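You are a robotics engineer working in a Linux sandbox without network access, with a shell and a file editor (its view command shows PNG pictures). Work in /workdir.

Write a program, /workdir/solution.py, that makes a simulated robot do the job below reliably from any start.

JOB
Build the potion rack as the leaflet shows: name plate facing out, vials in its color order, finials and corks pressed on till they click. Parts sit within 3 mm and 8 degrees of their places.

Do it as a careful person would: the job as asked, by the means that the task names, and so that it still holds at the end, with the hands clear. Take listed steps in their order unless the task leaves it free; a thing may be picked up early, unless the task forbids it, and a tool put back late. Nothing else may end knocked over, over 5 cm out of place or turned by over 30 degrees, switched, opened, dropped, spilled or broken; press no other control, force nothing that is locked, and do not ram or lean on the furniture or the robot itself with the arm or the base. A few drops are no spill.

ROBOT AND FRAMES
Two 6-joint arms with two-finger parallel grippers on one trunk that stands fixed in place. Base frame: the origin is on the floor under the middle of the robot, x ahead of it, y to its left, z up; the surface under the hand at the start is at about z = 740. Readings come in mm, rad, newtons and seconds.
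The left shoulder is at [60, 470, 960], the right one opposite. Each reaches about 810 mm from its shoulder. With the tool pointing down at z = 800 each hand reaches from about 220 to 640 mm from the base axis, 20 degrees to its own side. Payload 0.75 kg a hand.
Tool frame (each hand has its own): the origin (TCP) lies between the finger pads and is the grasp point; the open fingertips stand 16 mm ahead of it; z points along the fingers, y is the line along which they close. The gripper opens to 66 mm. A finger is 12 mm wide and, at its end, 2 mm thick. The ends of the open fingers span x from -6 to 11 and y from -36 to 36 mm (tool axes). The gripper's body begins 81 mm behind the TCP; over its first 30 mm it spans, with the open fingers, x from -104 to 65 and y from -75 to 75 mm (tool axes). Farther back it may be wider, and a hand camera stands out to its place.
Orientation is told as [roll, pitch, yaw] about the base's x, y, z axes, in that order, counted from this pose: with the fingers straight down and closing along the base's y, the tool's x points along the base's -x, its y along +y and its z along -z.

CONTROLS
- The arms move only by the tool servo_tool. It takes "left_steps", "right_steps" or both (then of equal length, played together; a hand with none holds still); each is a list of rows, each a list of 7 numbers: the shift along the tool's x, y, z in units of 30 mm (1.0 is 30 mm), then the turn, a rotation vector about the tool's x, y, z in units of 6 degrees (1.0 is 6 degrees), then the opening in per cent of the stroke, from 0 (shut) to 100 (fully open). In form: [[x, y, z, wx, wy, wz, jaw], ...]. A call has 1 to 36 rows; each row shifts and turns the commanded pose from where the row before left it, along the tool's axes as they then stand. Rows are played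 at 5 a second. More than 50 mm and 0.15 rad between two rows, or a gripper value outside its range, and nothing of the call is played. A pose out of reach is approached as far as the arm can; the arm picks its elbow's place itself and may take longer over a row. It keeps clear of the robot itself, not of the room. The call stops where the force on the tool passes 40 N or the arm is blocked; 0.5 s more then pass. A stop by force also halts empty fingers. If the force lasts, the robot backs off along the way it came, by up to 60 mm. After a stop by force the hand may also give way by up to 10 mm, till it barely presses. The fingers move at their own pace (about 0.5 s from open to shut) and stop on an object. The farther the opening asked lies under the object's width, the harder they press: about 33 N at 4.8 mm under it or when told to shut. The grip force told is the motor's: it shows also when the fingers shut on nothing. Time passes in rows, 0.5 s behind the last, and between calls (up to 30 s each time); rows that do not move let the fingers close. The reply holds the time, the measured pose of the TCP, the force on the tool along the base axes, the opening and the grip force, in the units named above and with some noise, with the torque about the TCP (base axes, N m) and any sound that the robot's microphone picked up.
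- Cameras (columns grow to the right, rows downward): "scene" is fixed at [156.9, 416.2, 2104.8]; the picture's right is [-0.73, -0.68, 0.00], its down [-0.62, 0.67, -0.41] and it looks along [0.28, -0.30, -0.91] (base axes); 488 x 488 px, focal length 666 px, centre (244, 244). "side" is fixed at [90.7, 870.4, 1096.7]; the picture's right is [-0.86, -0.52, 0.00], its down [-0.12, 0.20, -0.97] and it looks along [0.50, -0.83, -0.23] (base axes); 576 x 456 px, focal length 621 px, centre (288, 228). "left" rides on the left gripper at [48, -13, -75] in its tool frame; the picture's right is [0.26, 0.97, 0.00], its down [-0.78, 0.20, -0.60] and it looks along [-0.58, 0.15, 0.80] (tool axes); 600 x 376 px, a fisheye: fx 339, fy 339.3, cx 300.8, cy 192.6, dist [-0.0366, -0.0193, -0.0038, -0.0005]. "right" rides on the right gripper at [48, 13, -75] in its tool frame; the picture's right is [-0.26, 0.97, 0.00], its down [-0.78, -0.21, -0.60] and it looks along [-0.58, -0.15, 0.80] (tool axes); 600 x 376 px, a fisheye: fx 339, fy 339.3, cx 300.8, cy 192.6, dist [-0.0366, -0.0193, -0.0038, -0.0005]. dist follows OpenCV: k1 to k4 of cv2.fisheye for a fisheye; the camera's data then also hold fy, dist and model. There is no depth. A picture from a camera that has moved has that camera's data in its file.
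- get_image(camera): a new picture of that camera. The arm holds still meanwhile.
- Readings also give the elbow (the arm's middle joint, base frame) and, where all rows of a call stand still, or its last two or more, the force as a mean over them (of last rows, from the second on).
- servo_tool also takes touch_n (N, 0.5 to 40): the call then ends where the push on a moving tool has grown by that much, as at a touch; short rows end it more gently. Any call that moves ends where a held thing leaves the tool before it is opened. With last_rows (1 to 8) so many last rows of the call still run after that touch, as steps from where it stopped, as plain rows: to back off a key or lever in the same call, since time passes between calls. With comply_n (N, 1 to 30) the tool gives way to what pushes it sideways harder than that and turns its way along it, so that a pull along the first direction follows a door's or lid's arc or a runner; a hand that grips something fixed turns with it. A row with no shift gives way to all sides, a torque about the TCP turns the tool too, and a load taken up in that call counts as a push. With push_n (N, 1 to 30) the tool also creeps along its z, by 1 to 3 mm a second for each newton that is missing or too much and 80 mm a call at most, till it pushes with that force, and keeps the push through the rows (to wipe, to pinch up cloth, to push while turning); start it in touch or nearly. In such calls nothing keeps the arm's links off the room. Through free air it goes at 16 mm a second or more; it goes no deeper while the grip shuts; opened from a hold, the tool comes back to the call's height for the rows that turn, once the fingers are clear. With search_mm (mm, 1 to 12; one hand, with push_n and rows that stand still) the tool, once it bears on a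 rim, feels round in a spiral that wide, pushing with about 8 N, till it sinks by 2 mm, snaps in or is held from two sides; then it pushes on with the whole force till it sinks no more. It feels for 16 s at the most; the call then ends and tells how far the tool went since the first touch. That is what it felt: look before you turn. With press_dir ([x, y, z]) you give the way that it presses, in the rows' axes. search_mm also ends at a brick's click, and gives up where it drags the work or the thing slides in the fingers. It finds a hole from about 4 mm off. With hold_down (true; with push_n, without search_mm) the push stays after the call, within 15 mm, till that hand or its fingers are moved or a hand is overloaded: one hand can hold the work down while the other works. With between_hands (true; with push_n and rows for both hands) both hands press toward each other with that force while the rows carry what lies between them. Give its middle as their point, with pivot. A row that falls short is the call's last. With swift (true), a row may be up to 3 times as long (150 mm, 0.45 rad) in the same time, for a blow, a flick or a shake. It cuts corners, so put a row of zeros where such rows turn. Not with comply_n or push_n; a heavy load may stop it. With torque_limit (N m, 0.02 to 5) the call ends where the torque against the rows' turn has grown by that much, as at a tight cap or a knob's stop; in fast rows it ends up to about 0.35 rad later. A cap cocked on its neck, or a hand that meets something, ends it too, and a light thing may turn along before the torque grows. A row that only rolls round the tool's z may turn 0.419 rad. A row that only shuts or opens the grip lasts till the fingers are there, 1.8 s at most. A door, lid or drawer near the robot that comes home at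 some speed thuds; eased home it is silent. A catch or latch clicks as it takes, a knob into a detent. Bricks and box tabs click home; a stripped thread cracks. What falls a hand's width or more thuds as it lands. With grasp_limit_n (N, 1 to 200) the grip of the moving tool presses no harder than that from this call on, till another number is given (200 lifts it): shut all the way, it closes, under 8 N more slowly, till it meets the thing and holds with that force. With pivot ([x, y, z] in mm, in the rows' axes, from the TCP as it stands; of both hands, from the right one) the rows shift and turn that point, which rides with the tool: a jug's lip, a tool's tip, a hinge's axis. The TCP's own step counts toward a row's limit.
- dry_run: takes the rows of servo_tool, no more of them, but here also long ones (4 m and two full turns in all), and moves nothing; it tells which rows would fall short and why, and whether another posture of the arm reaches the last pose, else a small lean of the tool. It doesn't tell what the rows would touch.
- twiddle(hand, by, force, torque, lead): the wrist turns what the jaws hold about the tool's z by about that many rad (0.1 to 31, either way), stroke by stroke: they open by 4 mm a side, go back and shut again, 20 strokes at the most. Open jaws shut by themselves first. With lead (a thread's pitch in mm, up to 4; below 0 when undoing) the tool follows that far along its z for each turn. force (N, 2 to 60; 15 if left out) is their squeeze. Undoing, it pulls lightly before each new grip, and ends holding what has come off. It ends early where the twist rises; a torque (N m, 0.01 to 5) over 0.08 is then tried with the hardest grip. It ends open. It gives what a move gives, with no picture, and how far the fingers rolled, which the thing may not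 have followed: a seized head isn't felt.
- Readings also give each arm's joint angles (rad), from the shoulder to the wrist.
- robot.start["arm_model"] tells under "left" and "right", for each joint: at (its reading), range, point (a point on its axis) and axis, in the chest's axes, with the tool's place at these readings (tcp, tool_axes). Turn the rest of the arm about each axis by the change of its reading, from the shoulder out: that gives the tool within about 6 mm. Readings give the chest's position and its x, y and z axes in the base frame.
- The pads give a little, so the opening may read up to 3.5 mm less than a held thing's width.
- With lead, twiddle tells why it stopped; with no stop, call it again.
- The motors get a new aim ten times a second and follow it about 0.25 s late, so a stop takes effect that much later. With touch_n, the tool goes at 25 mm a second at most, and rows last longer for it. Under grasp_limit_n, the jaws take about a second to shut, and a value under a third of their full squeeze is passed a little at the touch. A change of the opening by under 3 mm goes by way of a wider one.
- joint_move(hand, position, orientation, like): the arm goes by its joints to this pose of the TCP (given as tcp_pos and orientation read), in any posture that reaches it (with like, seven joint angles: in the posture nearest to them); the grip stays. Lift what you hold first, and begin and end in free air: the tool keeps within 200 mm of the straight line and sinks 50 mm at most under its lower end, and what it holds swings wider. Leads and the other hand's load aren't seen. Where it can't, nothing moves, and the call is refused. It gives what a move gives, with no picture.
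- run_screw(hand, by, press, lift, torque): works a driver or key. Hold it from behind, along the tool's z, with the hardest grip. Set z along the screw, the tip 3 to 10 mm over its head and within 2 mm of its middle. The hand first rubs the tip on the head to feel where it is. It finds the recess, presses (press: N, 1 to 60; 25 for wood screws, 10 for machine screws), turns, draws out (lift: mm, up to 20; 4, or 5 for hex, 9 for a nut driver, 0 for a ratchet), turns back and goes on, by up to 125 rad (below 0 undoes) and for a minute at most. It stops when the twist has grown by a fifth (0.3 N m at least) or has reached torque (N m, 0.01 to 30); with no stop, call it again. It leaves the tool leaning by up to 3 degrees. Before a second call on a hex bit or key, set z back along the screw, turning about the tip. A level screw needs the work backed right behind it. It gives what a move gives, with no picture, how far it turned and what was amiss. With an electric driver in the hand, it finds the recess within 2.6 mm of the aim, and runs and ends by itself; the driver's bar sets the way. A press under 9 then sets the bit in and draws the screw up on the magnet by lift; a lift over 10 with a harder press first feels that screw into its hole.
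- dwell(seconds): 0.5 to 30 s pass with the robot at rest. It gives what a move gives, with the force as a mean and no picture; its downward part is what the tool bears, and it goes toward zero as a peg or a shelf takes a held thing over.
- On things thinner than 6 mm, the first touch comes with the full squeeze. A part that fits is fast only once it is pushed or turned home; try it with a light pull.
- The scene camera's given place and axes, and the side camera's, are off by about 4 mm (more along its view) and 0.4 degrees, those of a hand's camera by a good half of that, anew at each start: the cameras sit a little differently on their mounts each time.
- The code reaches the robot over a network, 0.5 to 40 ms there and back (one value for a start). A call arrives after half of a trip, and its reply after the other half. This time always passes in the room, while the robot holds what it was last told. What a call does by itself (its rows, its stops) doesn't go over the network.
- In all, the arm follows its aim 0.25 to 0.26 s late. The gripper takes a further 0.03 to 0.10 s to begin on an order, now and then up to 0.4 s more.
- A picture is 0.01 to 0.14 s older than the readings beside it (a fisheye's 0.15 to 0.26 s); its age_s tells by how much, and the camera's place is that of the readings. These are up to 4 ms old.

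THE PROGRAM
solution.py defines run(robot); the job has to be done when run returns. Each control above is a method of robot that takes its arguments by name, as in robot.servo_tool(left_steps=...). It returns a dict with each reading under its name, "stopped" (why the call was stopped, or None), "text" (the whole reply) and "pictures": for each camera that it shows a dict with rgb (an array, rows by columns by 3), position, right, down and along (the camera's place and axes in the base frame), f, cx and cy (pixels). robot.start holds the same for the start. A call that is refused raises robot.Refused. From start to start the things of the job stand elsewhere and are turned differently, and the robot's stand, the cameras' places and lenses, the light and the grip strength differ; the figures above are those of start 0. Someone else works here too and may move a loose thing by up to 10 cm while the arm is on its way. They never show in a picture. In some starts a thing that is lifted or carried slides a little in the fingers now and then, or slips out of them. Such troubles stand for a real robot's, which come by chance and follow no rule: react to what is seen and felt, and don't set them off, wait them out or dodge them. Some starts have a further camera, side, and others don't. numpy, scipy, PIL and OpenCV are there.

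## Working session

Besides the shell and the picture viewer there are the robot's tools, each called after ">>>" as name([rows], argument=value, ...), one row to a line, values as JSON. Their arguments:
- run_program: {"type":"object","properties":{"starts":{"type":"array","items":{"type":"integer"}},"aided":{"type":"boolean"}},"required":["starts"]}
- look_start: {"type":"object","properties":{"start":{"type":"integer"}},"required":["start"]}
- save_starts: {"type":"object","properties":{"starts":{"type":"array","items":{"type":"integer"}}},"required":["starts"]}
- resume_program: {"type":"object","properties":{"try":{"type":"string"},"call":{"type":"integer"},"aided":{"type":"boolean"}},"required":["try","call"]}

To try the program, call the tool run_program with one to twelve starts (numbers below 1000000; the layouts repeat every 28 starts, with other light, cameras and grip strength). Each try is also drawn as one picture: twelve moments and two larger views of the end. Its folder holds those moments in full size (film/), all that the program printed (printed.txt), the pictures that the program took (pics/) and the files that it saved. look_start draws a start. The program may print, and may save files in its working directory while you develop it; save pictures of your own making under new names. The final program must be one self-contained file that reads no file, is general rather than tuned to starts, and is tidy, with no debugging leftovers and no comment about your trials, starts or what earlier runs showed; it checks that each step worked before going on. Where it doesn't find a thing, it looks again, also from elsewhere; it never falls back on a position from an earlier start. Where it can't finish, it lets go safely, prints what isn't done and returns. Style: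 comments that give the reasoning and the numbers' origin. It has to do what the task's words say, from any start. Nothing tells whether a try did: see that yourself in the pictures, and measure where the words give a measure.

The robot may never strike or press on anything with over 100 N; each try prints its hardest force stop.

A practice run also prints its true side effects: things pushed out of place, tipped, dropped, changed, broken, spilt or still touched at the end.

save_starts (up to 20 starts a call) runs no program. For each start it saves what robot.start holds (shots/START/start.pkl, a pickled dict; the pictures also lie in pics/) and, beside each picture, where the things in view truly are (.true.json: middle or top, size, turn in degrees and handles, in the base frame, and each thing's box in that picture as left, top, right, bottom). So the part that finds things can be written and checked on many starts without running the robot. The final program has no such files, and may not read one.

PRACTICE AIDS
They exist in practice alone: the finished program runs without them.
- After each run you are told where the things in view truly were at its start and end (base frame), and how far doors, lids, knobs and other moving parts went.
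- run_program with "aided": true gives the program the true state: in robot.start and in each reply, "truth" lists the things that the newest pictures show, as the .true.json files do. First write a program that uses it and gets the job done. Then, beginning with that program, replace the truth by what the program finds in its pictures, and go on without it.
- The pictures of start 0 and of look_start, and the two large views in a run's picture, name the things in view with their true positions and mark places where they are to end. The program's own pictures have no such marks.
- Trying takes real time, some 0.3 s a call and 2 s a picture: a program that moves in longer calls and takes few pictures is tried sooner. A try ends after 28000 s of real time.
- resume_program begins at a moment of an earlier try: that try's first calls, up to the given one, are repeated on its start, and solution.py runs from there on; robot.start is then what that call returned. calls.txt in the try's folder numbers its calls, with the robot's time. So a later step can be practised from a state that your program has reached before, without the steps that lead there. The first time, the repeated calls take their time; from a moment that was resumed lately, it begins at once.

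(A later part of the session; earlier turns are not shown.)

```bash
cd /workdir; grep -v -E 'look|TEXT' runs/032_start222/log.txt | awk '/== PLAN green/{p=1} /== PLAN blue/{p=0} p' | cut -c1-175 | head -70
```

```text
 396   720 == PLAN green [47.7 221.5 795.0] tilt 0 left cost 1.6 pick [47.2 220.9 823.5] h49 t22 put [-1.9 1.7 838.5] h-82 t22 SEAT 3.8s
 401   734 confirm green fit#35 [401] share 0.94 n 16 [0.0 0.0 0.0 | -0.0 0.0 0.0] | est-true [-0.3 0.5 0.0] tilt 0
 402   737 at [1.0 -0.3 1.2 | -0.3 -0.1 0.1]
 403   738 gripped 24.60 | est-true [-0.5 -0.0 -0.1] tilt 1
 415   765 measure green 2 fit#36 [412, 415] share 0.83 n 135 [0.5 1.3 0.4 | -0.4 -1.3 -0.0] in hand [29.2 2.3 70.1]
 415   765 is [-2.0 4.5 62.0 | 0.8 0.1 0.0] rack [-1.8 0.9 0.0 | -0.0 -0.0 0.0] | est-true [0.3 -0.3 1.0] tilt 1
 416   768 hover [1.4 -2.8 10.5 | -0.5 -0.7 -0.2]
 417   770 slid [4.2 1.2 -1.0] [2.4 -1.4 1.3]
 418   771 dip [6.5 1.2 -1.4] [-0.3 1.0 5.6] False
 426   781 measure green 2 fit#37 [423, 426] share 0.82 n 125 [0.0 -0.6 0.6 | 0.5 0.5 -0.1] in hand [28.1 1.9 67.0]
 426   781 is [5.3 1.2 47.8 | -2.9 4.1 -0.0] rack [-1.6 0.7 0.0 | -0.0 -0.0 0.2] | est-true [-0.1 -0.9 0.7] tilt 5
 429   786 hover [-0.1 0.3 0.1 | -0.3 1.4 4.9]
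 430   789 slid [-6.5 -1.4 -6.0] [-4.3 5.0 0.4]
 431   790 dip [-6.5 -0.5 -11.6] [-1.7 3.3 1.4] True
 432   794 down [-1.5 0.9 -1.4 | 0.2 0.1 -0.2] [0.8 -0.9 1.7]
 433   796 down [0.9 -3.4 1.3 | -0.7 -0.0 -0.1] [3.0 -2.7 9.9]
 434   797 press 3 [1.1 -3.4 1.2 | -0.4 -0.2 0.2] [0.1 -0.1 10.4]
 441   803   ends 0.90 1.14 0.34 1.53
 441   803 left green rack [-2.1 0.2 0.0 | -0.0 -0.0 -0.0] fit#38 [439, 441] share 0.47 n 53 [0.3 -1.2 0.2 | 0.1 1.0 0.0] | est-true [-0.8 0.1 -1.8] tilt 6
```

```bash
cd /workdir; grep -v -E 'look|TEXT' runs/032_start223/log.txt | awk '/== PLAN blue/{p=1} /== PLAN purple/{p=0} p' | cut -c1-175 | head -70
```

```text
 374   674 == PLAN blue [164.6 296.9 794.0] tilt 0 left cost 3.8 pick [161.5 299.7 821.5] h-40 t7 put [-110.4 2.1 822.5] h-150 t7 spot 4.0s
 378   690 confirm blue fit#37 [378] share 0.53 n 29 [-0.8 0.5 0.0 | 0.0 -0.0 -0.0] | est-true [-0.2 0.5 -1.0] tilt 0
 381   695 at [1.1 -0.3 -0.2 | 0.1 0.0 0.1]
 382   696 gripped 24.80 | est-true [-0.0 0.6 -0.9] tilt 1
 388   708 measure blue 1 fit#38 [388] share 1.00 n 41 [-0.8 -0.5 0.8 | 0.2 -0.6 -0.0] in hand [-5.8 -0.3 70.0]
 388   708 is [-1.2 2.5 23.9 | 0.8 -0.9 0.0] True | est-true [0.1 -0.1 -0.1] tilt 1
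 391   713 set [0.3 -0.2 0.4 | -0.1 0.1 0.0] [1.8 -2.9 1.0] | est-true [0.3 -0.3 0.4] tilt 1
 393   716 == PLAN blue [-113.7 -0.3 795.0] tilt 0 right cost 0.1 pick [-117.0 -2.8 822.5] h37 t7 put [-0.8 -46.6 837.5] h70 t7 SEAT 2.2s
 397   729 confirm blue fit#39 [397] share 0.61 n 37 [0.5 1.8 0.0 | 0.0 -0.0 0.0] | est-true [0.7 1.6 0.0] tilt 0
 398   732 at [0.1 0.0 -0.1 | -0.3 -0.1 -0.0]
 399   733 gripped 24.40 | est-true [1.0 1.3 -0.2] tilt 1
 411   762 measure blue 2 fit#40 [408, 411] share 0.91 n 142 [0.1 -1.7 2.3 | -0.8 -0.1 0.0] in hand [-7.8 0.6 71.1]
 411   762 is [-0.8 -3.2 87.7 | -0.8 -0.2 -0.0] rack [0.8 0.5 0.0 | 0.0 -0.0 -0.2] | est-true [0.6 -0.1 0.6] tilt 1
 414   767 hover [-0.0 -0.2 -1.4 | 0.3 0.2 -3.4]
 415   769 slid [-3.0 0.8 -2.0] [-4.4 -5.6 0.9]
 416   770 dip [-3.0 0.9 -2.1] [-1.3 -1.1 1.9] True
 417   773 down [1.7 6.1 13.9 | 1.0 -1.1 0.5] [1.2 2.0 16.0]
 426   784 measure blue 2 fit#41 [423, 426] share 0.94 n 137 [-0.8 -1.0 -0.5 | -1.3 1.4 -0.0] in hand [-10.4 -0.1 68.6]
 426   784 is [-0.2 2.9 46.8 | 0.2 0.4 0.0] rack [0.7 1.4 0.0 | 0.0 -0.0 -0.1] | est-true [0.7 -0.9 -0.2] tilt 1
 428   787 hover [-1.0 -0.4 -2.9 | 0.1 0.6 -1.6]
 429   790 slid [2.4 -4.0 -4.5] [-0.4 1.5 1.5]
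 430   791 dip [-0.7 -3.9 -14.3] [-6.9 -4.4 0.1] True
 431   794 down [-0.8 -3.7 -7.3 | -0.6 0.5 -0.4] [0.5 -0.7 1.9]
 432   796 down [0.3 0.6 1.6 | 0.3 0.1 -0.2] [1.0 0.3 8.9]
 433   797 press 3 [1.2 2.2 1.0 | 0.4 -0.2 -0.5] [3.8 3.0 13.1]
 440   804   ends 0.88 1.05 0.34 1.23
 440   804 left blue rack [0.8 1.3 0.0 | 0.0 -0.0 -0.1] fit#42 [438, 440] share 0.42 n 36 [0.7 1.8 0.6 | -0.5 1.2 -0.0] | est-true [0.4 0.2 -1.4] tilt 6
```

```bash
cd /workdir; cat src/70_job.py
```

```text
# ---------------------------------------------------------------------------------------------
# The job
# ---------------------------------------------------------------------------------------------

# A hole that a part has to find, or a tenon that it has to get onto: the part is then `height` over
# its place. `tip` is the point of the part that goes in, `roll` a tilt that keeps its other end clear,
# and `lean` how it leans into the hole (degrees along x and y; with a chamfer it needs none).
Gate = collections.namedtuple('Gate', 'height lean tip roll', defaults=((0, 0), (0, 0, 0), 0))
# A part in its place on the rack. `within` is how near it is brought to a gate before it is let
# down (mm and degrees), `clicks` that it snaps on.
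Seat = collections.namedtuple('Seat', 'part gates within clicks', defaults=((0.6, 0.6, 2, 1.5, 1.5, 20), False))
STEPS = {
    'name plate': [Seat(PLATE.at(pose((SLOT_X, 0, BASE_Z - 7.5))), [Gate(7.5, (9, 5))], (1.2, 1.2, 2, 2, 2, 0.7))],
    'posts': [Seat(POST.at(pose((0, y, BASE_Z - 11))), [Gate(11)]) for y in POST_Y],
    'rail': [Seat(RAIL.at(pose((0, 0, 806))), [Gate(18, tip=(0, y, 0), roll=-2.2 * DEG) for y in POST_Y],
                  (0.6, 0.6, 1.5, 0.5, 2, 0.7))],
    'finials': [Seat(FINIAL.at(pose((0, y, 814))), [Gate(10)], clicks=True) for y in POST_Y],
    **{f'{name} vial': [Seat(vial.at(pose((0, y, BASE_Z - 3))), [Gate(48, (5, 5)), Gate(3)])]
       for (name, vial), y in zip(VIALS.items(), SEAT_Y)},
    'corks': [Seat(STOPPER.at(pose((0, y, 844))), [Gate(10)], clicks=True) for y in SEAT_Y]}
HOVER = 4.0         # over a gate: trimming the pose makes the hand jump by up to 2 mm


def nearest(part, T):
    """Of the poses that are as good as T for this part, the one nearest to its present pose."""
    return pose(T[:3, 3], turn_onto(part.axis, T[:3, 2]) @ part.T[:3, :3]) if part.kind in ROUND else T


def still_holds(arm):
    """The plate, the thinnest part, keeps the opening at 3.9 mm."""
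    return arm.opening > 2


def confirm(cell, part, view):
    """The part's pose from close by. Whatever the view shows to be gone from its place is lost."""
    for other in [t for t in cell.loose if t.kind in ROUND and norm(t.centre - part.centre) < 160]:
        # A part that was missed before and then found there after all only shows badly.
        badly = any(t.kind == other.kind and norm(t.centre - other.centre) < 8 for t in cell.missed)
        if not badly and cell.missing(other, [view]):
            cell.missed.append(other)
            cell.lose(other)
            raise Setback(f'the {other.kind} is no longer where it was')
    # The survey is good to 0.7 mm, but what lies may have rolled since.
    covs = [spread((mm, mm, 0.2), (0, 0, (part.kind not in ROUND) * mm / 2 * DEG)) if abs(part.axis[2]) > 0.999
            else spread((mm, mm, 0.7), (1 + mm) * DEG) for mm in (0.7, 2.5)]
    fit = careful_fit([view], [(part, cov) for cov in covs], cell.things(part), part.centre, 1.8)
    note('confirm', part.kind, fit=fit)    #dev
    # A cork on its pine holder shows no edge at all; its colour has vouched for it.
    if (fit.count and fit.share < 0.15) if part.kind in ROUND else fit.share < 0.3:
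        cell.lose(part)
        raise Setback(f'the {part.kind} is no longer where it was')
    return fit.moved[0]


def pick(cell, leg):
    arm, way = leg.arm, holds(leg.part.kind)
    # From 55 mm back along the fingers the camera sees the part best; by the trunk it has to do from above.
    back = leg.pick @ pose((0, 0, -55))
    back = back if cell.route(arm, back, FULL_OPENING) else shifted(leg.pick, 30 * UP)
    cell.move(arm, back, way.opening, descend=False)
    view = cell.look(arm)
    if not view.inside(view.project(leg.part.centre), 25) and cell.vantage(arm.other, foot(leg.part), np.eye(3)):
        view = cell.look(arm.other)
    part = confirm(cell, leg.part, view)
    T = part.T @ inverse(leg.part.T) @ leg.pick
    cell.move(arm, T)
    for mm in (1.5, 2.5):       # far out, the joints' jumps are too long for the finer aim
        arm.settle(T, PAD, (mm, mm, mm, 3, 3, 3), tries=3)
    note('at', difference(arm.tool(), T))    #dev
    if norm(apply(arm.tool(), PAD) - apply(T, PAD)) > 5:
        raise Setback(f"the hand doesn't get to the {part.kind}")
    G = inverse(arm.tool()) @ part.T
    arm.grip(0)
    # The fingers centre the part between them, and line it up with the pads.
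    G = shifted(G, (0, -(G @ inverse(part.T) @ T)[1, 3], 0))
    G = motion(np.r_[0, 0, 0, rot_vector(turn_onto(G[:3, 2], G[:3, 2] * (1, 0, 1)))], PAD) @ G
    arm.load, arm.leg = part.at(G), leg
    cell.loose.remove(leg.part)
    note('gripped', arm.opening)    #dev
    if abs(arm.opening + 1.7 - way.width) > max(3, 0.16 * way.width):       # the pads give by 1.7 mm
        cell.lose(let_go(cell, arm))
        raise Setback(f'the {part.kind} was not caught')


def foot(part):
    """Points round the lower end of a part, where it is to go in."""
    shell = part.shapes[0].shell(8)
    shell = apply(part.T, shell[np.argsort(apply(part.T, shell)[:, 2])[:max(len(shell) // 3, 20)]])
    return shell[::len(shell) // 16]


def measure(cell, arm, need=0.4, half_hidden=False):
    """Correct where the load is, by pictures from both hands, till that is good to `need` mm.

    It may slide and pivot between the pads at any time, but across them it stays as it was.
    Of a half hidden load the pictures tell little, so the last measure counts for more."""
    own = cell.look(arm)
    own.own = own.own[:1]
    tool, held = arm.tool(), arm.held
    axes, points, views = np.kron(np.eye(2), tool[:3, :3]), foot(held), []
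    covs = [axes @ spread((slide, 0.5, slide), np.array([0.8, pivot, 0.8]) * DEG) @ axes.T
            for slide, pivot in ([(0.5, 4), (2.5, 4)] if half_hidden else [(2.5, 4), (6, 10)])]
    info = np.linalg.inv(covs[0][:3, :3])
    # From the hand that holds it, a vial is seen so steeply that its glass mirrors more than it shows.
    for view in [own] * (held.kind not in VIALS) + [None, None]:
        if view is None:
            doubt = np.linalg.inv(info)
            if np.diag(doubt).max() < need ** 2 or not cell.vantage(arm.other, points, doubt) and views:
                break
            view = cell.look(arm.other).moved(tool @ inverse(arm.tool()))       # as before the hand crept on
        if view.sure and view.inside(view.project(points)).mean() > 0.5:
            views.append(view)
            info = info + sight_info(points.mean(0) - view.eye)
    scenery = [*cell.things(), hand(round(arm.opening)).at(tool)]
    guesses = [(held, cov) for cov in covs]
    if slack(held) and not half_hidden:
        guesses.append((held.at(shifted(held.T, -slack(held) * held.axis)), covs[1]))
    fit = views and careful_fit(views, guesses, scenery, apply(tool, PAD), 1.1)
    if fit and held.kind in ('cork', 'post'):       # one that lay may have had its ends mixed up
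        turns = [motion(np.r_[0, 0, 0, a * DEG * tool[:3, 1]], held.centre) for a in range(90, 271, 45)]
        other = max((Fit(views, [held.at(M @ held.T)], scenery, held.centre, covs[1]) for M in turns), key=Fit.worth)
        fit = other if other.share > 0.5 and other.worth() > 1.6 * fit.worth() + 2 else fit
    note('measure', held.kind, len(views), fit=fit)    #dev
    if not fit or fit.share < 0.3:
        raise Setback(f"the {held.kind} can't be seen in the hand")
    arm.load = arm.load.at(inverse(tool) @ fit.moved[0].T)


def tool_for(arm, T, over=0.0):
    """The tool's pose that has the load so far over the pose T."""
    return shifted(nearest(arm.held, T), over * UP) @ inverse(arm.load.T)


def lowest(part):
    return apply(part.T, part.shapes[0].shell(8))[:, 2].min()


def over(part, gate, place):
    """Where the part's tip is from the gate's mouth; of a part that leans in, the lowest edge counts."""
    tip = apply(part.T, gate.tip)
    if any(gate.lean):
        tip[2] = lowest(part)
    return tip - apply(place, gate.tip) - gate.height * UP


def through(at, depth=1.5):
    """Whether a tip at this offset from a gate is in it. The rail sways on its posts, by up to 8 mm."""
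    return at[2] < -depth and norm(at[:2]) < min(4 - at[2], 12)


def enter(arm, gate, place, within, sense):
    """Get the load through a gate; tells whether it went in.

    The holes leave about half a millimetre, less than the arm can aim. So a part without a chamfer
    leans, touches down short of the hole and slides on: its leading edge dips in and is caught by
    the far side.
    """
    tip = apply(arm.load.T, gate.tip)
    sweep, slant = arm.slopes(tip)[:3, :2].T
    slant, sense = slant / slant[2], sense * np.sign(sweep[0])
    way, short = sense * unit(sweep), 2.5 * any(gate.lean)
    turn = np.cross(UP, way * (*gate.lean, 0)) * DEG + (gate.roll, 0, 0)
    start = motion(np.r_[-short * way, turn], apply(place, gate.tip)) @ place
    T = shifted(start, HOVER * slant - over(arm.load.at(start), gate, place)[2] * UP) @ inverse(arm.load.T)
    lifted = shifted(arm.tool(), max(1 - over(arm.held, gate, place)[2], 0) * UP)
    arm.follow(arm.line(lifted) + arm.line(T, lifted), speed=8)
    arm.settle(T, tip, np.multiply(within, 1.5 if short else 1), slant, tries=8)
    note('hover', difference(arm.tool() @ pose(tip), T @ pose(tip)))    #dev

    def sunk():
        return through(over(arm.held, gate, place), 2)

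    # The arm presses with 0.8 N for each mm down, and 0.3 N for each mm aside.
    down = over(arm.held, gate, place)[2] + 3
    if short:
        for aside in (10, 17, 24):
            arm.feel(tip, [(0, down, 4)] * (aside == 10) + [(sense * aside, down, 4), (sense * aside, down, 1)])
            note('slid', over(arm.held, gate, place), arm.reply[arm.side + '_ft_force'])    #dev
            down = 3
            if over(arm.held, gate, place) @ way > -0.3 or sunk():
                break
        aside = 3 * sense * (over(arm.held, gate, place) @ way < 2)
        arm.feel(tip, [(aside, 3, 1), (0.7 * aside, 6, 3)])
    else:
        arm.feel(tip, [(0, down + 1.5, 4), (0, down + 1.5, 1)])
        if not sunk():      # on the chamfer, held by friction
            note('stuck', over(arm.held, gate, place), arm.reply[arm.side + '_ft_force'])    #dev
            arm.feel(tip, [(8, 4, 2), (-8, 4, 3), (0, 5, 2)])
    note('dip', over(arm.held, gate, place), arm.reply[arm.side + '_ft_force'], sunk())    #dev
    return sunk()


def push_home(arm, seat, place):
    """Upright, down to the seat, and on till it clicks if it is to.
    A part that leans keeps its low edge against the wall meanwhile, so that its high edge clears."""
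    held, tip = arm.held, arm.load.T[:3, 3]
    aside = np.clip(held.axis / (2 * DEG), -1, 1) * (1.5, 1.5, 0) * any(seat.gates[0].lean)
    T = tool_for(arm, shifted(place, aside / 2 * (len(seat.gates) == 1)))       # a second gate is met in the middle
    above = np.r_[place[:2, 3], max(held.T[2, 3], place[2, 3] + 1)] + aside
    poses = [shifted(arm.tool(), above - held.T[:3, 3]), tool_for(arm, pose(above - UP, place[:3, :3])), T]
    # A long way down begins with 14 mm, to try: if the part is caught after all, that presses with 11 N.
    trial = shifted(T, (above[2] - place[2, 3] - 14) * UP)
    for leg in [poses] if above[2] < place[2, 3] + 22 else [[*poses[:2], trial], [T]]:
        arm.follow([q for a, b in itertools.pairwise([arm.tool(), *leg]) for q in arm.line(b, a)], speed=5)
        note('down', difference(arm.tool() @ pose(tip), leg[-1] @ pose(tip)), arm.reply[arm.side + '_ft_force'])    #dev
        if arm.tool()[2, 3] > leg[-1][2, 3] + 9 and leg[-1] is trial:
            return
    for force in (3, 7, 12, 18) if seat.clicks else (3,):
        if not arm.snapped and -5 < arm.held.T[2, 3] - place[2, 3] < 14:
            arm.press(T, tip, force)
            note('press', force, difference(arm.tool() @ pose(tip), T @ pose(tip)), arm.reply[arm.side + '_ft_force'])    #dev


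def sits(part, place, mm, degrees):
    miss = difference(part.T, nearest(part, place))
    return norm(miss[:3]) < mm and norm(miss[3:]) < degrees * DEG


def entered(cell, part, seat):
    """Whether the part has gone into its seat, if not all the way."""
    place, first = cell.rack.placed(seat.part).T, seat.gates[0].height
    offsets = [over(part, gate, place) for gate in seat.gates if gate.height == first]
    return sits(part, place, first + 5, 15) and all(map(through, offsets))


def insert(cell, arm, seat):
    """From over the seat: measure, go through the next gate and push home, till the load sits.
    A part that clicks is pressed only once in one hold: if that fails, the hold is at fault."""
    def vial_within(height):
        return seat.part.kind in VIALS and arm.held.T[2, 3] < seat.part.T[2, 3] + height

    for attempt in range(4 + 4 * len(seat.gates)):
        measure(cell, arm, half_hidden=vial_within(6))
        place = nearest(arm.held, cell.rack.placed(seat.part).T)
        ahead = [gate for gate in seat.gates if not through(over(arm.held, gate, place))]
        note('is', difference(arm.held.T, place), 'rack', difference(cell.rack.T, np.eye(4)))    #dev
        if not ahead and not seat.clicks and arm.held.T[2, 3] < place[2, 3] + 1.3:
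            return
        if attempt > 3 and vial_within(6):      # let go, it drops in or can be taken anew
            return
        T = tool_for(arm, place)
        if reserve(arm.joints(T)) < -0.1 or room(T[None], arm.opening, cell.things(), 5) < -1.5:
            raise Setback(f'the {seat.part.kind} has slipped too far in the fingers')
        # Slides go the way that pushes the rack back to where it was, and every other one the other way.
        sense = (-1) ** attempt * (1 if cell.rack.T[0, 3] < 0 else -1)
        cell.rack.pushed()
        if ahead and vial_within(6):
            # The rail may stand a millimetre off the dimples. After two misses the vial is tilted in the
            # rail's hole, to a new side each time, which moves its bottom by that much.
            tries = cell.rim_tries[seat.part] = cell.rim_tries[seat.part] + 1
            tilt = (tries > 2) * 1.3 * DEG * rot_z(2.4 * tries)[0]
            place = motion(np.r_[0, 0, 0, tilt], place[:3, 3] + 44 * UP) @ place
        if not ahead or enter(arm, ahead[0], place, seat.within, sense) and ahead[0].tip == ahead[-1].tip:
            push_home(arm, seat, place)
            arm.relax()
            # On the rim of its dimple a vial stops 3 mm higher. On its head it stops 20 mm higher, and
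            # is left for a look.
            if seat.clicks or vial_within(1.7) or vial_within(24) and not vial_within(15):
                return
    raise Setback(f"the {seat.part.kind} doesn't go in")


def let_go(cell, arm):
    part, arm.load = arm.held, None
    cell.loose.append(part)
    arm.grip(holds(part.kind).opening)
    return part


def set_down(cell, arm, T, tool):
    """Leave the load at the pose T, with the tool at about that pose.
    A load that is held quite otherwise than planned is left as it hangs, and has to be found anew."""
    floor, sure = lowest(arm.load.at(T)), True

    def as_planned():
        return (tool @ arm.load.T)[:3, 2] @ T[:3, 2] > np.cos(45 * DEG)

    def aim(height):
        if as_planned():
            return tool_for(arm, T, height)
        return shifted(tool, (floor + height - lowest(arm.load.at(tool @ arm.load.T))) * UP)

    cell.move(arm, tool, descend=False)
    cell.move(arm, aim(2 * HOVER + slack(arm.load)))
    try:
        measure(cell, arm, need=2.0)
    except Setback:         # the hold is known to 2 or 3 mm without it, unless something is amiss
        sure = False
    note('is', difference(arm.held.T, nearest(arm.held, T)), as_planned())    #dev
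    arm.follow(arm.line(aim(HOVER)), speed=6)
    arm.follow(arm.line(aim(-1.5)), speed=4)
    arm.relax()
    note('set', difference(arm.tool(), aim(0)), arm.reply[arm.side + '_ft_force'])    #dev
    # However high the hand has stopped, the part ends on the ground.
    sure, drop = sure and as_planned(), arm.held.T[2, 3] - (aim(0) @ arm.load.T)[2, 3]
    arm.load = arm.load.at(inverse(arm.tool()) @ shifted(arm.held.T, -drop * UP))
    part = let_go(cell, arm)
    cell.rise(arm)
    if not sure:
        cell.lose(part)
        raise Setback(f"the {part.kind} wasn't held as planned")


def inspect(cell, seat):
    """The seat's part as the hands see it after letting go; if they don't, they look from elsewhere."""
    for again in (0, 1):
        views = cell.look_round(cell.rack.placed(seat.part).centre) if again else [cell.look(a) for a in cell.arms]
        part = cell.rack.placed(seat.part)
        others = [t for t in cell.things() if t.kind != part.kind or norm(t.centre - part.centre) > 15]
        hands = [t for arm in cell.arms for t in arm.things] * (not again)
        if part.kind in VIALS and views:        # in a vial on its head the potion stands 20 mm higher
            hunt, inverted = Hunt(part, views, others + hands), part.at(part.T @ pose(2 * part.middle, rot_y(np.pi)))
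            note('  ends', *hunt.agreement(part), *hunt.agreement(inverted))    #dev
            part = inverted if hunt.agreement(inverted)[0] > hunt.agreement(part)[0] + 0.1 else part
        cov = spread((0.7, 0.7, 2), 0.7 / part.radius) * (1 + 8 * again)
        fit = Fit(views, [part], others + hands, part.centre, cov) if views else None
        note('left', part.kind, 'rack', difference(cell.rack.T, np.eye(4)), fit=fit)    #dev
        if fit and fit.share > 0.3 + 0.2 * again:
            return fit.moved[0]
    return None


def carry(cell, leg):
    """One leg: take a part, and put it in its seat or down on the way there."""
    arm, seat, place = leg.arm, leg.site.seat, leg.site.part.T
    pick(cell, leg)
    if not seat:
        set_down(cell, arm, place, leg.put)
        return
    if not entered(cell, arm.held, seat):
        cell.move(arm, shifted(leg.put, seat.gates[0].height * UP), descend=False)
        cell.move(arm, tool_for(arm, place, seat.gates[0].height + 3 * HOVER + slack(arm.load)))
        arm.sounds.append('nothing yet')
    insert(cell, arm, seat)
    part = let_go(cell, arm)
    cell.rise(arm)
    cell.rack.pushed()
    seen = inspect(cell, seat)
    if not seen:
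        cell.lose(part)
        raise Setback(f"the {part.kind} isn't seen in its place")
    cell.loose.remove(part)
    # Pictures of a part in the rack are good to 1 mm and 3 degrees, and show it up to 1 mm low.
    home = arm.snapped if seat.clicks else seen.T[2, 3] < place[2, 3] + 1.2
    if not home or not sits(seen, cell.rack.placed(seat.part).T, 3.5, 7):
        cell.loose.append(seen)
        raise Setback(f"the {part.kind} isn't home yet")
    cell.rack.built.append(seat.part)


def put_aside(cell, leg):
    """Set the load down on a free spot that suits its hold, or else where it was taken."""
    sites = [site for lying in (False, True) if leg.part.kind in ROUND
             for site in stopovers(cell, leg.part, cell.things(), lying) if np.isfinite(site.costs[leg.hold])]
    sites.sort(key=lambda site: site.costs[leg.hold])
    for T, tool in [(site.part.T, site.tools[leg.hold]) for site in sites[:2]] + [(leg.part.T, leg.pick)]:
        if leg.arm.load and still_holds(leg.arm):
            with contextlib.suppress(Setback):
                set_down(cell, leg.arm, T, tool)


def free_hands(cell):
    """Get both hands empty and up. What has entered its seat is left there: it may be wedged, and
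    would then take the whole rack along."""
    for arm in cell.arms:
        if arm.load and not (arm.leg.site.seat and entered(cell, arm.held, arm.leg.site.seat)):
            put_aside(cell, arm.leg)
        if arm.load:
            slipped = not still_holds(arm)
            part = let_go(cell, arm)
            if slipped:
                cell.lose(part)
        cell.rise(arm)


def recover(cell):
    free_hands(cell)
    for part in list(cell.lost):
        if part in cell.lost and part not in ROUND_PARTS:       # these have never been seen
            cell.search(part.centre)


def next_leg(cell, seats):
    kind = seats[0].part.kind
    if not any(part.kind == kind for part in cell.loose):
        cell.survey()
    parts = [part for part in cell.loose if part.kind == kind]
    if not parts:
        raise Setback(f"the {kind} can't be found")
    for part, seat in itertools.product(parts, seats):
        if entered(cell, part, seat):       # it only needs pressing home
            parts, seats = [part], [seat]
    coming = [seat.part for left in undone(cell).values() for seat in left]
    leg = rescue(cell, coming) or plan(cell, parts, seats)
    if not leg:
        for part in parts:      # it may not lie as it seemed to
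            cell.lose(part)
        raise Setback(f'no way to bring the {kind} to its place')
    return leg


def undone(cell):
    """The steps that have empty seats, with these, in the leaflet's order."""
    steps = ((name, [seat for seat in seats if seat.part not in cell.rack.built]) for name, seats in STEPS.items())
    return {name: seats for name, seats in steps if seats}


def review(cell):
    """Look at the finished rack from three sides. A part that is clearly gone from it is lost."""
    rack = cell.rack
    views = cell.look_round(apply(rack.T, (0, 0, 830)))
    for part in list(rack.built):
        rack.built.remove(part)
        if part.kind in ROUND: note('review', part.kind, *Hunt(part, views, cell.things()).agreement(rack.placed(part)))    #dev
        if part.kind in ROUND and views and cell.missing(rack.placed(part), views):
            cell.lost.append(rack.placed(part))
        else:
            rack.built.append(part)
    if undone(cell):
        raise Setback('a part has come off the rack')


def build(cell):
    """One leg after another. The job is given up after ten setbacks with the same part."""
    setbacks, troubled = collections.Counter(), False
    for _ in range(120):        # a smooth job takes 16 to 24 legs
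        name, seats = next(iter(undone(cell).items()), ('last look', []))
        leg = None
        try:
            if troubled:
                recover(cell)
            if not seats:
                return review(cell)
            troubled, leg = False, next_leg(cell, seats)
            carry(cell, leg)
        except Setback as setback:
            print(f'{name}: {setback}')
            trouble(setback)    #dev
            troubled = True
            cell.shunned += [leg.pick, leg.put] if leg else []
            setbacks[name, len(seats)] += 1
            if setbacks[name, len(seats)] >= 10:
                return


def run(robot):
    cell = Cell(robot)
    try:
        cell.locate()
        cell.survey()
        build(cell)
        free_hands(cell)
        for arm in cell.arms:
            cell.park(arm)
    except Setback as setback:
        print(setback)
    print('Not done: ' + ', '.join(undone(cell)) if undone(cell) else 'The rack is built.')
```

```bash
cd /workdir; cat dev/hooks.py; for r in runs/02[5-8]_start* runs/03[0-2]_start*; do grep -H -E ' left (red|yellow|green|blue|purple) rack' $r/log.txt 2>/dev/null; done | sed -E 's#runs/##; s#/log.txt: *# #' | awk '{for(i=1;i<=NF;i++){if($i=="share")s=$(i+1); if($i=="n")n=$(i+1); if($i=="tilt")t=$(i+1)}; print s, n, t, $1, $2, $5, $(NF-2)}' | sort -n | awk '{printf "%s | ", $0; if(NR%3==0)print ""}' | head -40
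```

```text
# ---- dev hooks: logging, state dumps, resume
import pickle,time,os,traceback,sys
np.set_printoptions(precision=2,suppress=True,linewidth=200)
CFG=dict(steps=None,resume=None,stop=None); CFG.update(globals().get('DEV',{}))
class Spy:
    def __init__(s,robot,n=0): s.r=robot; s.start=robot.start; s.Refused=robot.Refused; s.n=n; s.real=0; s.t=0; s.truth=robot.start.get('truth')
    def __getattr__(s,name):
        if name.startswith('__'): raise AttributeError(name)
        def call(**k):
            t=time.time(); r=getattr(s.r,name)(**k); s.n+=1; s.real+=time.time()-t; s.t=r.get('t',s.t)
            if r.get('truth'): s.truth=r['truth']
            x=[l for l in r['text'].split('\n') if l and not l.startswith(('left','right','chest','t:'))]
            if x and name!='get_image': note('TEXT',' | '.join(x)[:300])
            pickle.dump(dict(n=s.n,name=name,args=k,r={a:b for a,b in r.items() if a!='pictures'}),F['calls'])
            if name=='servo_tool' and 'cell' in F:
                for a in F['cell'].arms:
                    if a.side+'_steps' not in k and norm(np.subtract(r[a.side+'_tcp_pos'],a.read[:3,3]))>4: note('NUDGED',a.side,np.subtract(r[a.side+'_tcp_pos'],a.read[:3,3]))
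            return r
        return call
F={}; ALL_STEPS=list(STEPS.values())
def fmt(a):
    if isinstance(a,np.ndarray) and a.shape==(6,): return '[%.1f %.1f %.1f | %.1f %.1f %.1f]'%(*a[:3],*a[3:]/DEG)
    if isinstance(a,(list,np.ndarray)) and np.shape(a)==(3,) and not isinstance(a[0],str): return '[%.1f %.1f %.1f]'%tuple(a)
    return '%.2f'%a if isinstance(a,float) else str(a)
def brief(t): return (t.kind,t.T)
def note(*a,fit=None):
    if 'log' not in F: return
    s=' '.join(map(fmt,a))
    if fit:
        s+=' fit#%d %s share %.2f n %d %s'%(F['nfit'],[getattr(v,'n',0) for v in fit.views],fit.share,fit.count,fmt(fit.step)); F['nfit']+=1
        pickle.dump(dict(tag=a[0],views=[dict(n=v.n,side=v.side,T=v.T,own=[brief(t) for t in v.own],opening=v.opening) for v in fit.views],movers=[brief(t) for t in fit.movers],scenery=[brief(t) for t in fit.scenery if t not in FIXTURES and t not in BASKETS],openings=[b.opening for b in F['cell'].arms],pivot=fit.pivot,cov=fit.cov,step=fit.step),F['fits']); F['fits'].flush()
    if a[0]=='measure' and fit: s+=' in hand '+fmt((inverse(F['arm']().tool())@fit.moved[0].T)[:3,3])
    if a[0] in('is','left','confirm','gripped','set') and F['spy'].truth and F.get('kind'):
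        c=F['cell']; p=F['part']() or fit and fit.movers[0].at(fit.M@fit.movers[0].T); O=-c.base[:3,3]; F['O']=np.array([np.round((O[0]-30)/50)*50+30,np.round((O[1]-35)/50)*50+35,0])
        if p:
            t=min([t for t in F['spy'].truth if p.kind in t['name']] or F['spy'].truth,key=lambda t:norm(np.array(t['centre'])-F['O']-p.centre)); s+=' | est-true %s tilt %d'%(fmt(p.centre-np.array(t['centre'])+F['O']),t['tilt'])
    print('%4d %5.0f %s'%(F['spy'].n,F['spy'].t,s),file=F['log'],flush=True)
_look=Arm.look
def look(self,rack,scenery):
    before=self.tool(); R0=rack.T; v=_look(self,rack,scenery); a,b=v.fits; v.n=F['spy'].n; v.side=self.side; v.opening=self.opening
    d=difference(self.tool(),before)
    if not v.sure or norm(d[:3])>2.5 or norm(rack.T[:3,3]-R0[:3,3])>1 or any(f.count>40 and f.share<.7 for f in v.fits): note('  look',self.side,'board %.2f n %d rack %.2f n %d'%(a.share,a.count,b.share,b.count),d,'slid',rack.T[:3,3]-R0[:3,3])
    pickle.dump(dict(n=v.n,side=v.side,T=v.T,own=[brief(t) for t in v.own],opening=v.opening,errors=self.errors,q=self.q,share=a.share,count=a.count,rshare=b.share,rcount=b.count,rack=rack.T),F['views']); F['views'].flush()
    return v
Arm.look=look
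def tilt_of(T): return '%s h%d t%d'%(fmt(T[:3,3]),np.arctan2(T[1,2],T[0,2])/DEG,np.arccos(-T[2,2])/DEG)
def dump(cell):
    arms=[{k:(brief(v) if k=='load' and v else v) for k,v in a.__dict__.items() if k not in('robot','reply','other','leg')} for a in cell.arms]
    pickle.dump(dict(n=F['spy'].n,base=cell.base,shunned=cell.shunned,arms=arms,leaflet=[t.T for t in cell.furniture if t.kind=='leaflet'],rack=(cell.rack.T,cell.rack.doubt,[brief(t) for t in cell.rack.built]),**{k:[brief(t) for t in getattr(cell,k)] for k in('loose','lost')}),F['states']); F['states'].flush()
def unpickle(f):
    f=open(f,'rb')
    while True:
        try: yield pickle.load(f)
        except (EOFError,pickle.UnpicklingError): return
def restore(st,robot=None):
    K={**ROUND,'rail':RAIL,'plate':PLATE}; cell=Cell.__new__(Cell); cell.robot=robot; cell.base=st['base']; cell.arms=[]; cell.shunned=st.get('shunned',[]); cell.surveys=1; cell.missed=[]; cell.rim_tries=collections.Counter()
    for d in st['arms']:
        a=Arm.__new__(Arm); a.__dict__.update(d); a.robot=robot; a.load=d['load'] and K[d['load'][0]].at(d['load'][1]); cell.arms.append(a)
    for a in cell.arms:
        if not hasattr(a,'gains'): a.gains=np.ones(3)
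        if not hasattr(a,'offset'):
            m=np.array((47.7,-12.6*a.sign,-74.9)); d=a.nominal_mount[:3,3]-m; a.offset=FINGERS_DOWN@d; a.nominal_mount=shifted(a.nominal_mount,-d); a.errors[9:12]+=d; a.sounds=[]
            a.doubt[:9,:9]+=np.diag([(.2*DEG)**2]*6+[4]*3)
    cell.arms[0].other,cell.arms[1].other=cell.arms[::-1]
    cell.furniture=[*BASKETS,TRUNK.at(cell.base),*[LEAFLET.at(T) for T in st['leaflet']]]
    for k in('loose','lost'): setattr(cell,k,[K[kind].at(T) if T[2,3] else K[kind] for kind,T in st[k]])
    cell.rack=Rack(); cell.rack.T,cell.rack.doubt,b=st['rack']; cell.rack.built=[[s.part for S in ALL_STEPS for s in S if s.part.kind==kind and norm(s.part.T[:3,3]-T[:3,3])<8][0] for kind,T in b]
    return cell
_next_leg=next_leg
def next_leg(cell,seats):
    dump(cell); t=time.process_time()
    if CFG['stop'] and CFG['stop'](cell): raise SystemExit
    try: leg=_next_leg(cell,seats)
    except Setback: note('== NO PLAN',*[x for p in cell.lost for x in(p.kind,p.centre,p.axis)]); raise
    F['arm']=lambda:leg.arm; F['kind']=leg.part.kind; F['part']=lambda: leg.arm.held if leg.arm.load else None
    note('== PLAN',leg.part.kind,leg.part.centre,'tilt %d'%(angle_between(leg.part.axis,UP)/DEG),leg.arm.side,'cost %.1f'%leg.cost,'pick',tilt_of(leg.pick),'put',tilt_of(leg.put),'SEAT' if leg.site.seat else 'spot','%.1fs'%(time.process_time()-t))
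    return leg
_recover=recover
def trouble(e):
    note('!! SETBACK',e); F['setbacks']=F.get('setbacks',0)+1
    if F['setbacks']>CFG.get('setbacks',3): raise SystemExit
def recover(cell):
    _recover(cell); note('   recovered; lost',[t.kind for t in cell.lost])
_Cell=Cell.__init__
def init(self,*a): _Cell(self,*a); F['cell']=self
Cell.__init__=init
_run=run
def run(robot):
    t0=time.time(); r=CFG['resume']
    F.update(log=open('log.txt','w'),nfit=0,spy=Spy(robot,r[1] if r else 0),**{k:open(k+'.pkl','wb') for k in('fits','views','states','calls')})
    if CFG['steps']:
        for k in list(STEPS):
            if not any(w in k for w in CFG['steps']): del STEPS[k]
    try:
        if r:
            F['cell']=cell=restore([s for s in unpickle(f'/workdir/runs/{r[0]}/states.pkl') if s['n']==r[1]][0],F['spy'])
            for a in cell.arms:
                a.note(robot.start)
                if a.aim is None: a.aim,a.jaw=a.q+lead(a.q,0),a.opening
            cell.arms[0].sounds=cell.arms[1].sounds; build(cell); free_hands(cell)
            for arm in cell.arms: cell.park(arm)
        else: _run(F['spy'])
    except SystemExit: print('exit')
    except Exception: traceback.print_exc(file=sys.stdout)
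    finally:
        if 'cell' in F: dump(F['cell']); print('built',len(F['cell'].rack.built),end=' ')
        print('calls',F['spy'].n,'sim %d real %d (robot %d) cpu %d'%(F['spy'].t,time.time()-t0,F['spy'].real,time.process_time()))
        for f in F.values():
            if hasattr(type(f),'close'): f.close()
0.42 36 6 032_start223 440 blue -1.4] | 0.47 53 6 032_start222 441 green -1.8] | 0.49 46 8 032_start201 357 red 0.5] | 
0.54 56 0 026_start167 404 green 0.3] | 0.55 70 5 032_start209 356 yellow 0.8] | 0.57 51 0 026_start141 459 purple 0.2] | 
0.58 53 0 026_start142 413 green -0.1] | 0.58 55 0 032_start221 451 purple 0.6] | 0.58 59 0 032_start204 417 green -0.2] | 
0.59 53 0 026_start149 399 green 0.3] | 0.59 53 0 026_start149 465 purple 0.3] | 0.59 54 0 026_start159 411 purple 0.5] | 
0.59 54 0 032_start221 353 yellow 0.1] | 0.59 65 0 032_start222 396 yellow 0.3] | 0.60 55 0 032_start206 406 yellow 1.1] | 
0.60 56 0 026_start165 402 blue 0.0] | 0.60 56 0 032_start211 376 yellow 0.9] | 0.61 53 0 032_start204 522 purple 0.7] | 
0.61 54 0 032_start199 434 green 0.0] | 0.61 60 0 032_start204 377 yellow 1.0] | 0.62 39 0 032_start201 565 green 0.1] | 
0.62 45 0 032_start209 420 green -0.7] | 0.62 48 0 032_start204 467 blue 0.4] | 0.62 50 0 032_start222 473 blue 0.8] | 
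0.62 68 0 032_start201 634 blue 1.2] | 0.63 54 0 032_start206 515 purple 0.5] | 0.63 62 0 032_start206 438 green 0.3] | 
0.64 58 0 026_start167 453 blue 0.9] | 0.64 63 0 026_start166 408 green 0.4] | 0.65 55 0 026_start167 307 red 0.5] | 
0.65 59 0 032_start220 371 green 0.3] | 0.65 66 0 026_start159 378 blue 0.8] | 0.65 71 0 026_start147 471 blue 0.6] | 
0.66 53 0 026_start142 444 blue 0.6] | 0.66 56 0 032_start199 403 yellow 0.4] | 0.66 57 0 026_start141 358 yellow 0.9] | 
0.66 59 0 026_start167 505 purple 0.4] | 0.66 63 0 032_start223 374 green -0.1] | 0.66 69 0 026_start159 269 red 0.7] | 
0.67 49 0 032_start209 463 blue 0.2] | 0.67 56 0 032_start219 509 purple 0.8] | 0.67 56 0 032_start220 449 purple 0.5] | 
0.67 56 5 026_start166 441 blue 0.2] | 0.67 59 0 026_start159 332 green -0.1] | 0.67 61 0 026_start159 300 yellow 0.3] | 
0.67 62 0 032_start223 488 purple -0.0] | 0.67 66 0 026_start145 330 yellow -0.5] | 0.68 54 0 026_start156 491 blue 0.8] | 
0.68 54 0 032_start219 454 blue 0.6] | 0.68 55 0 032_start211 406 green 0.4] | 0.68 63 0 026_start142 380 yellow 0.1] | 
0.68 67 0 032_start211 456 blue 0.4] | 0.69 58 0 026_start141 390 green 0.2] | 0.69 59 0 028_start160 456 purple 0.5] | 
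0.69 61 0 032_start199 499 purple 0.8] | 0.69 64 0 026_start165 434 purple 0.7] | 0.69 64 0 032_start220 338 yellow 0.3] | 
0.69 67 0 026_start149 430 blue 0.8] | 0.69 70 0 032_start221 385 green 0.9] | 0.69 71 0 028_start147 419 green 0.6] | 
0.69 72 0 026_start147 404 green 0.6] | 0.69 84 0 026_start166 474 blue 0.2] | 0.70 26 0 026_start147 342 red 1.8] | 
0.70 55 0 026_start160 520 purple 0.5] | 0.70 56 0 032_start197 433 blue 0.1] | 0.70 63 0 032_start209 391 yellow 0.5] | 
0.70 66 0 026_start161 367 green 0.8] | 0.70 66 0 032_start197 403 green 0.2] | 0.70 66 0 032_start204 346 red 1.0] | 
0.70 67 0 026_start141 328 red 0.4] | 0.70 71 0 032_start209 524 purple 0.2] | 0.70 74 0 032_start201 507 yellow -0.1] | 
0.71 60 0 028_start147 349 red 1.2] | 0.71 61 0 026_start145 439 blue 0.8] | 0.71 61 0 026_start156 541 purple 0.3] | 
0.71 65 0 028_start147 472 blue 0.9] | 0.71 65 0 032_start211 508 purple 0.8] | 0.71 67 0 026_start165 371 green 0.3] | 
0.71 67 0 028_start160 354 green 0.4] | 0.71 68 0 032_start219 361 yellow 0.9] | 0.71 69 0 026_start160 402 green 0.7] | 
0.71 71 0 032_start219 405 green 0.6] | 0.71 77 0 026_start165 301 red 0.7] | 0.71 84 0 026_start167 374 yellow 0.5] | 
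0.72 51 0 026_start141 426 blue 0.8] | 0.72 59 0 026_start145 487 purple 0.3] | 0.72 64 0 032_start201 685 purple 0.6] | 
0.72 66 0 032_start221 417 blue 1.2] | 0.72 72 0 026_start166 377 yellow 1.0] | 0.72 72 0 032_start223 343 yellow 0.9] | 
0.72 83 0 026_start156 440 green 0.3] | 0.73 59 0 032_start220 400 blue 0.8] | 0.73 61 0 026_start145 385 green 0.1] | 
0.73 61 1 032_start206 372 red 0.6] | 0.73 63 0 026_start142 347 red 0.7] | 0.73 63 0 026_start142 493 purple 0.8] | 
0.73 66 0 026_start149 368 yellow -0.0] | 0.73 72 0 028_start160 294 red 0.3] | 0.74 71 0 032_start197 341 red 0.8] | 
0.74 73 0 032_start209 293 red 0.5] | 0.74 79 0 032_start206 483 blue 0.8] | 0.75 55 0 026_start147 501 purple 0.6] | 
0.75 63 0 026_start165 335 yellow 0.3] | 0.75 67 1 026_start149 337 red 0.7] | 0.75 71 0 026_start145 283 red 0.3] | 
0.76 65 0 028_start147 523 purple 0.6] | 0.77 64 1 032_start222 541 purple -0.1] | 0.77 72 0 032_start199 469 blue 0.6] | 
0.77 80 0 028_start147 390 yellow 0.3] | 0.78 67 0 026_start161 298 red 0.7] | 0.78 69 0 032_start197 468 purple 0.5] | 
0.78 73 0 032_start221 311 red 0.8] | 0.78 76 0 026_start161 409 blue 0.6] | 0.79 69 0 032_start222 331 red 0.7] | 
0.79 76 0 026_start160 371 yellow 0.2] | 0.79 93 0 032_start201 422 red 0.6] | 0.80 45 0 026_start156 415 green 2.5] | 
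0.80 66 0 032_start197 373 yellow 0.5] | 0.80 66 0 032_start211 343 red 0.6] | 0.80 67 0 026_start160 472 blue 0.6] | 
```

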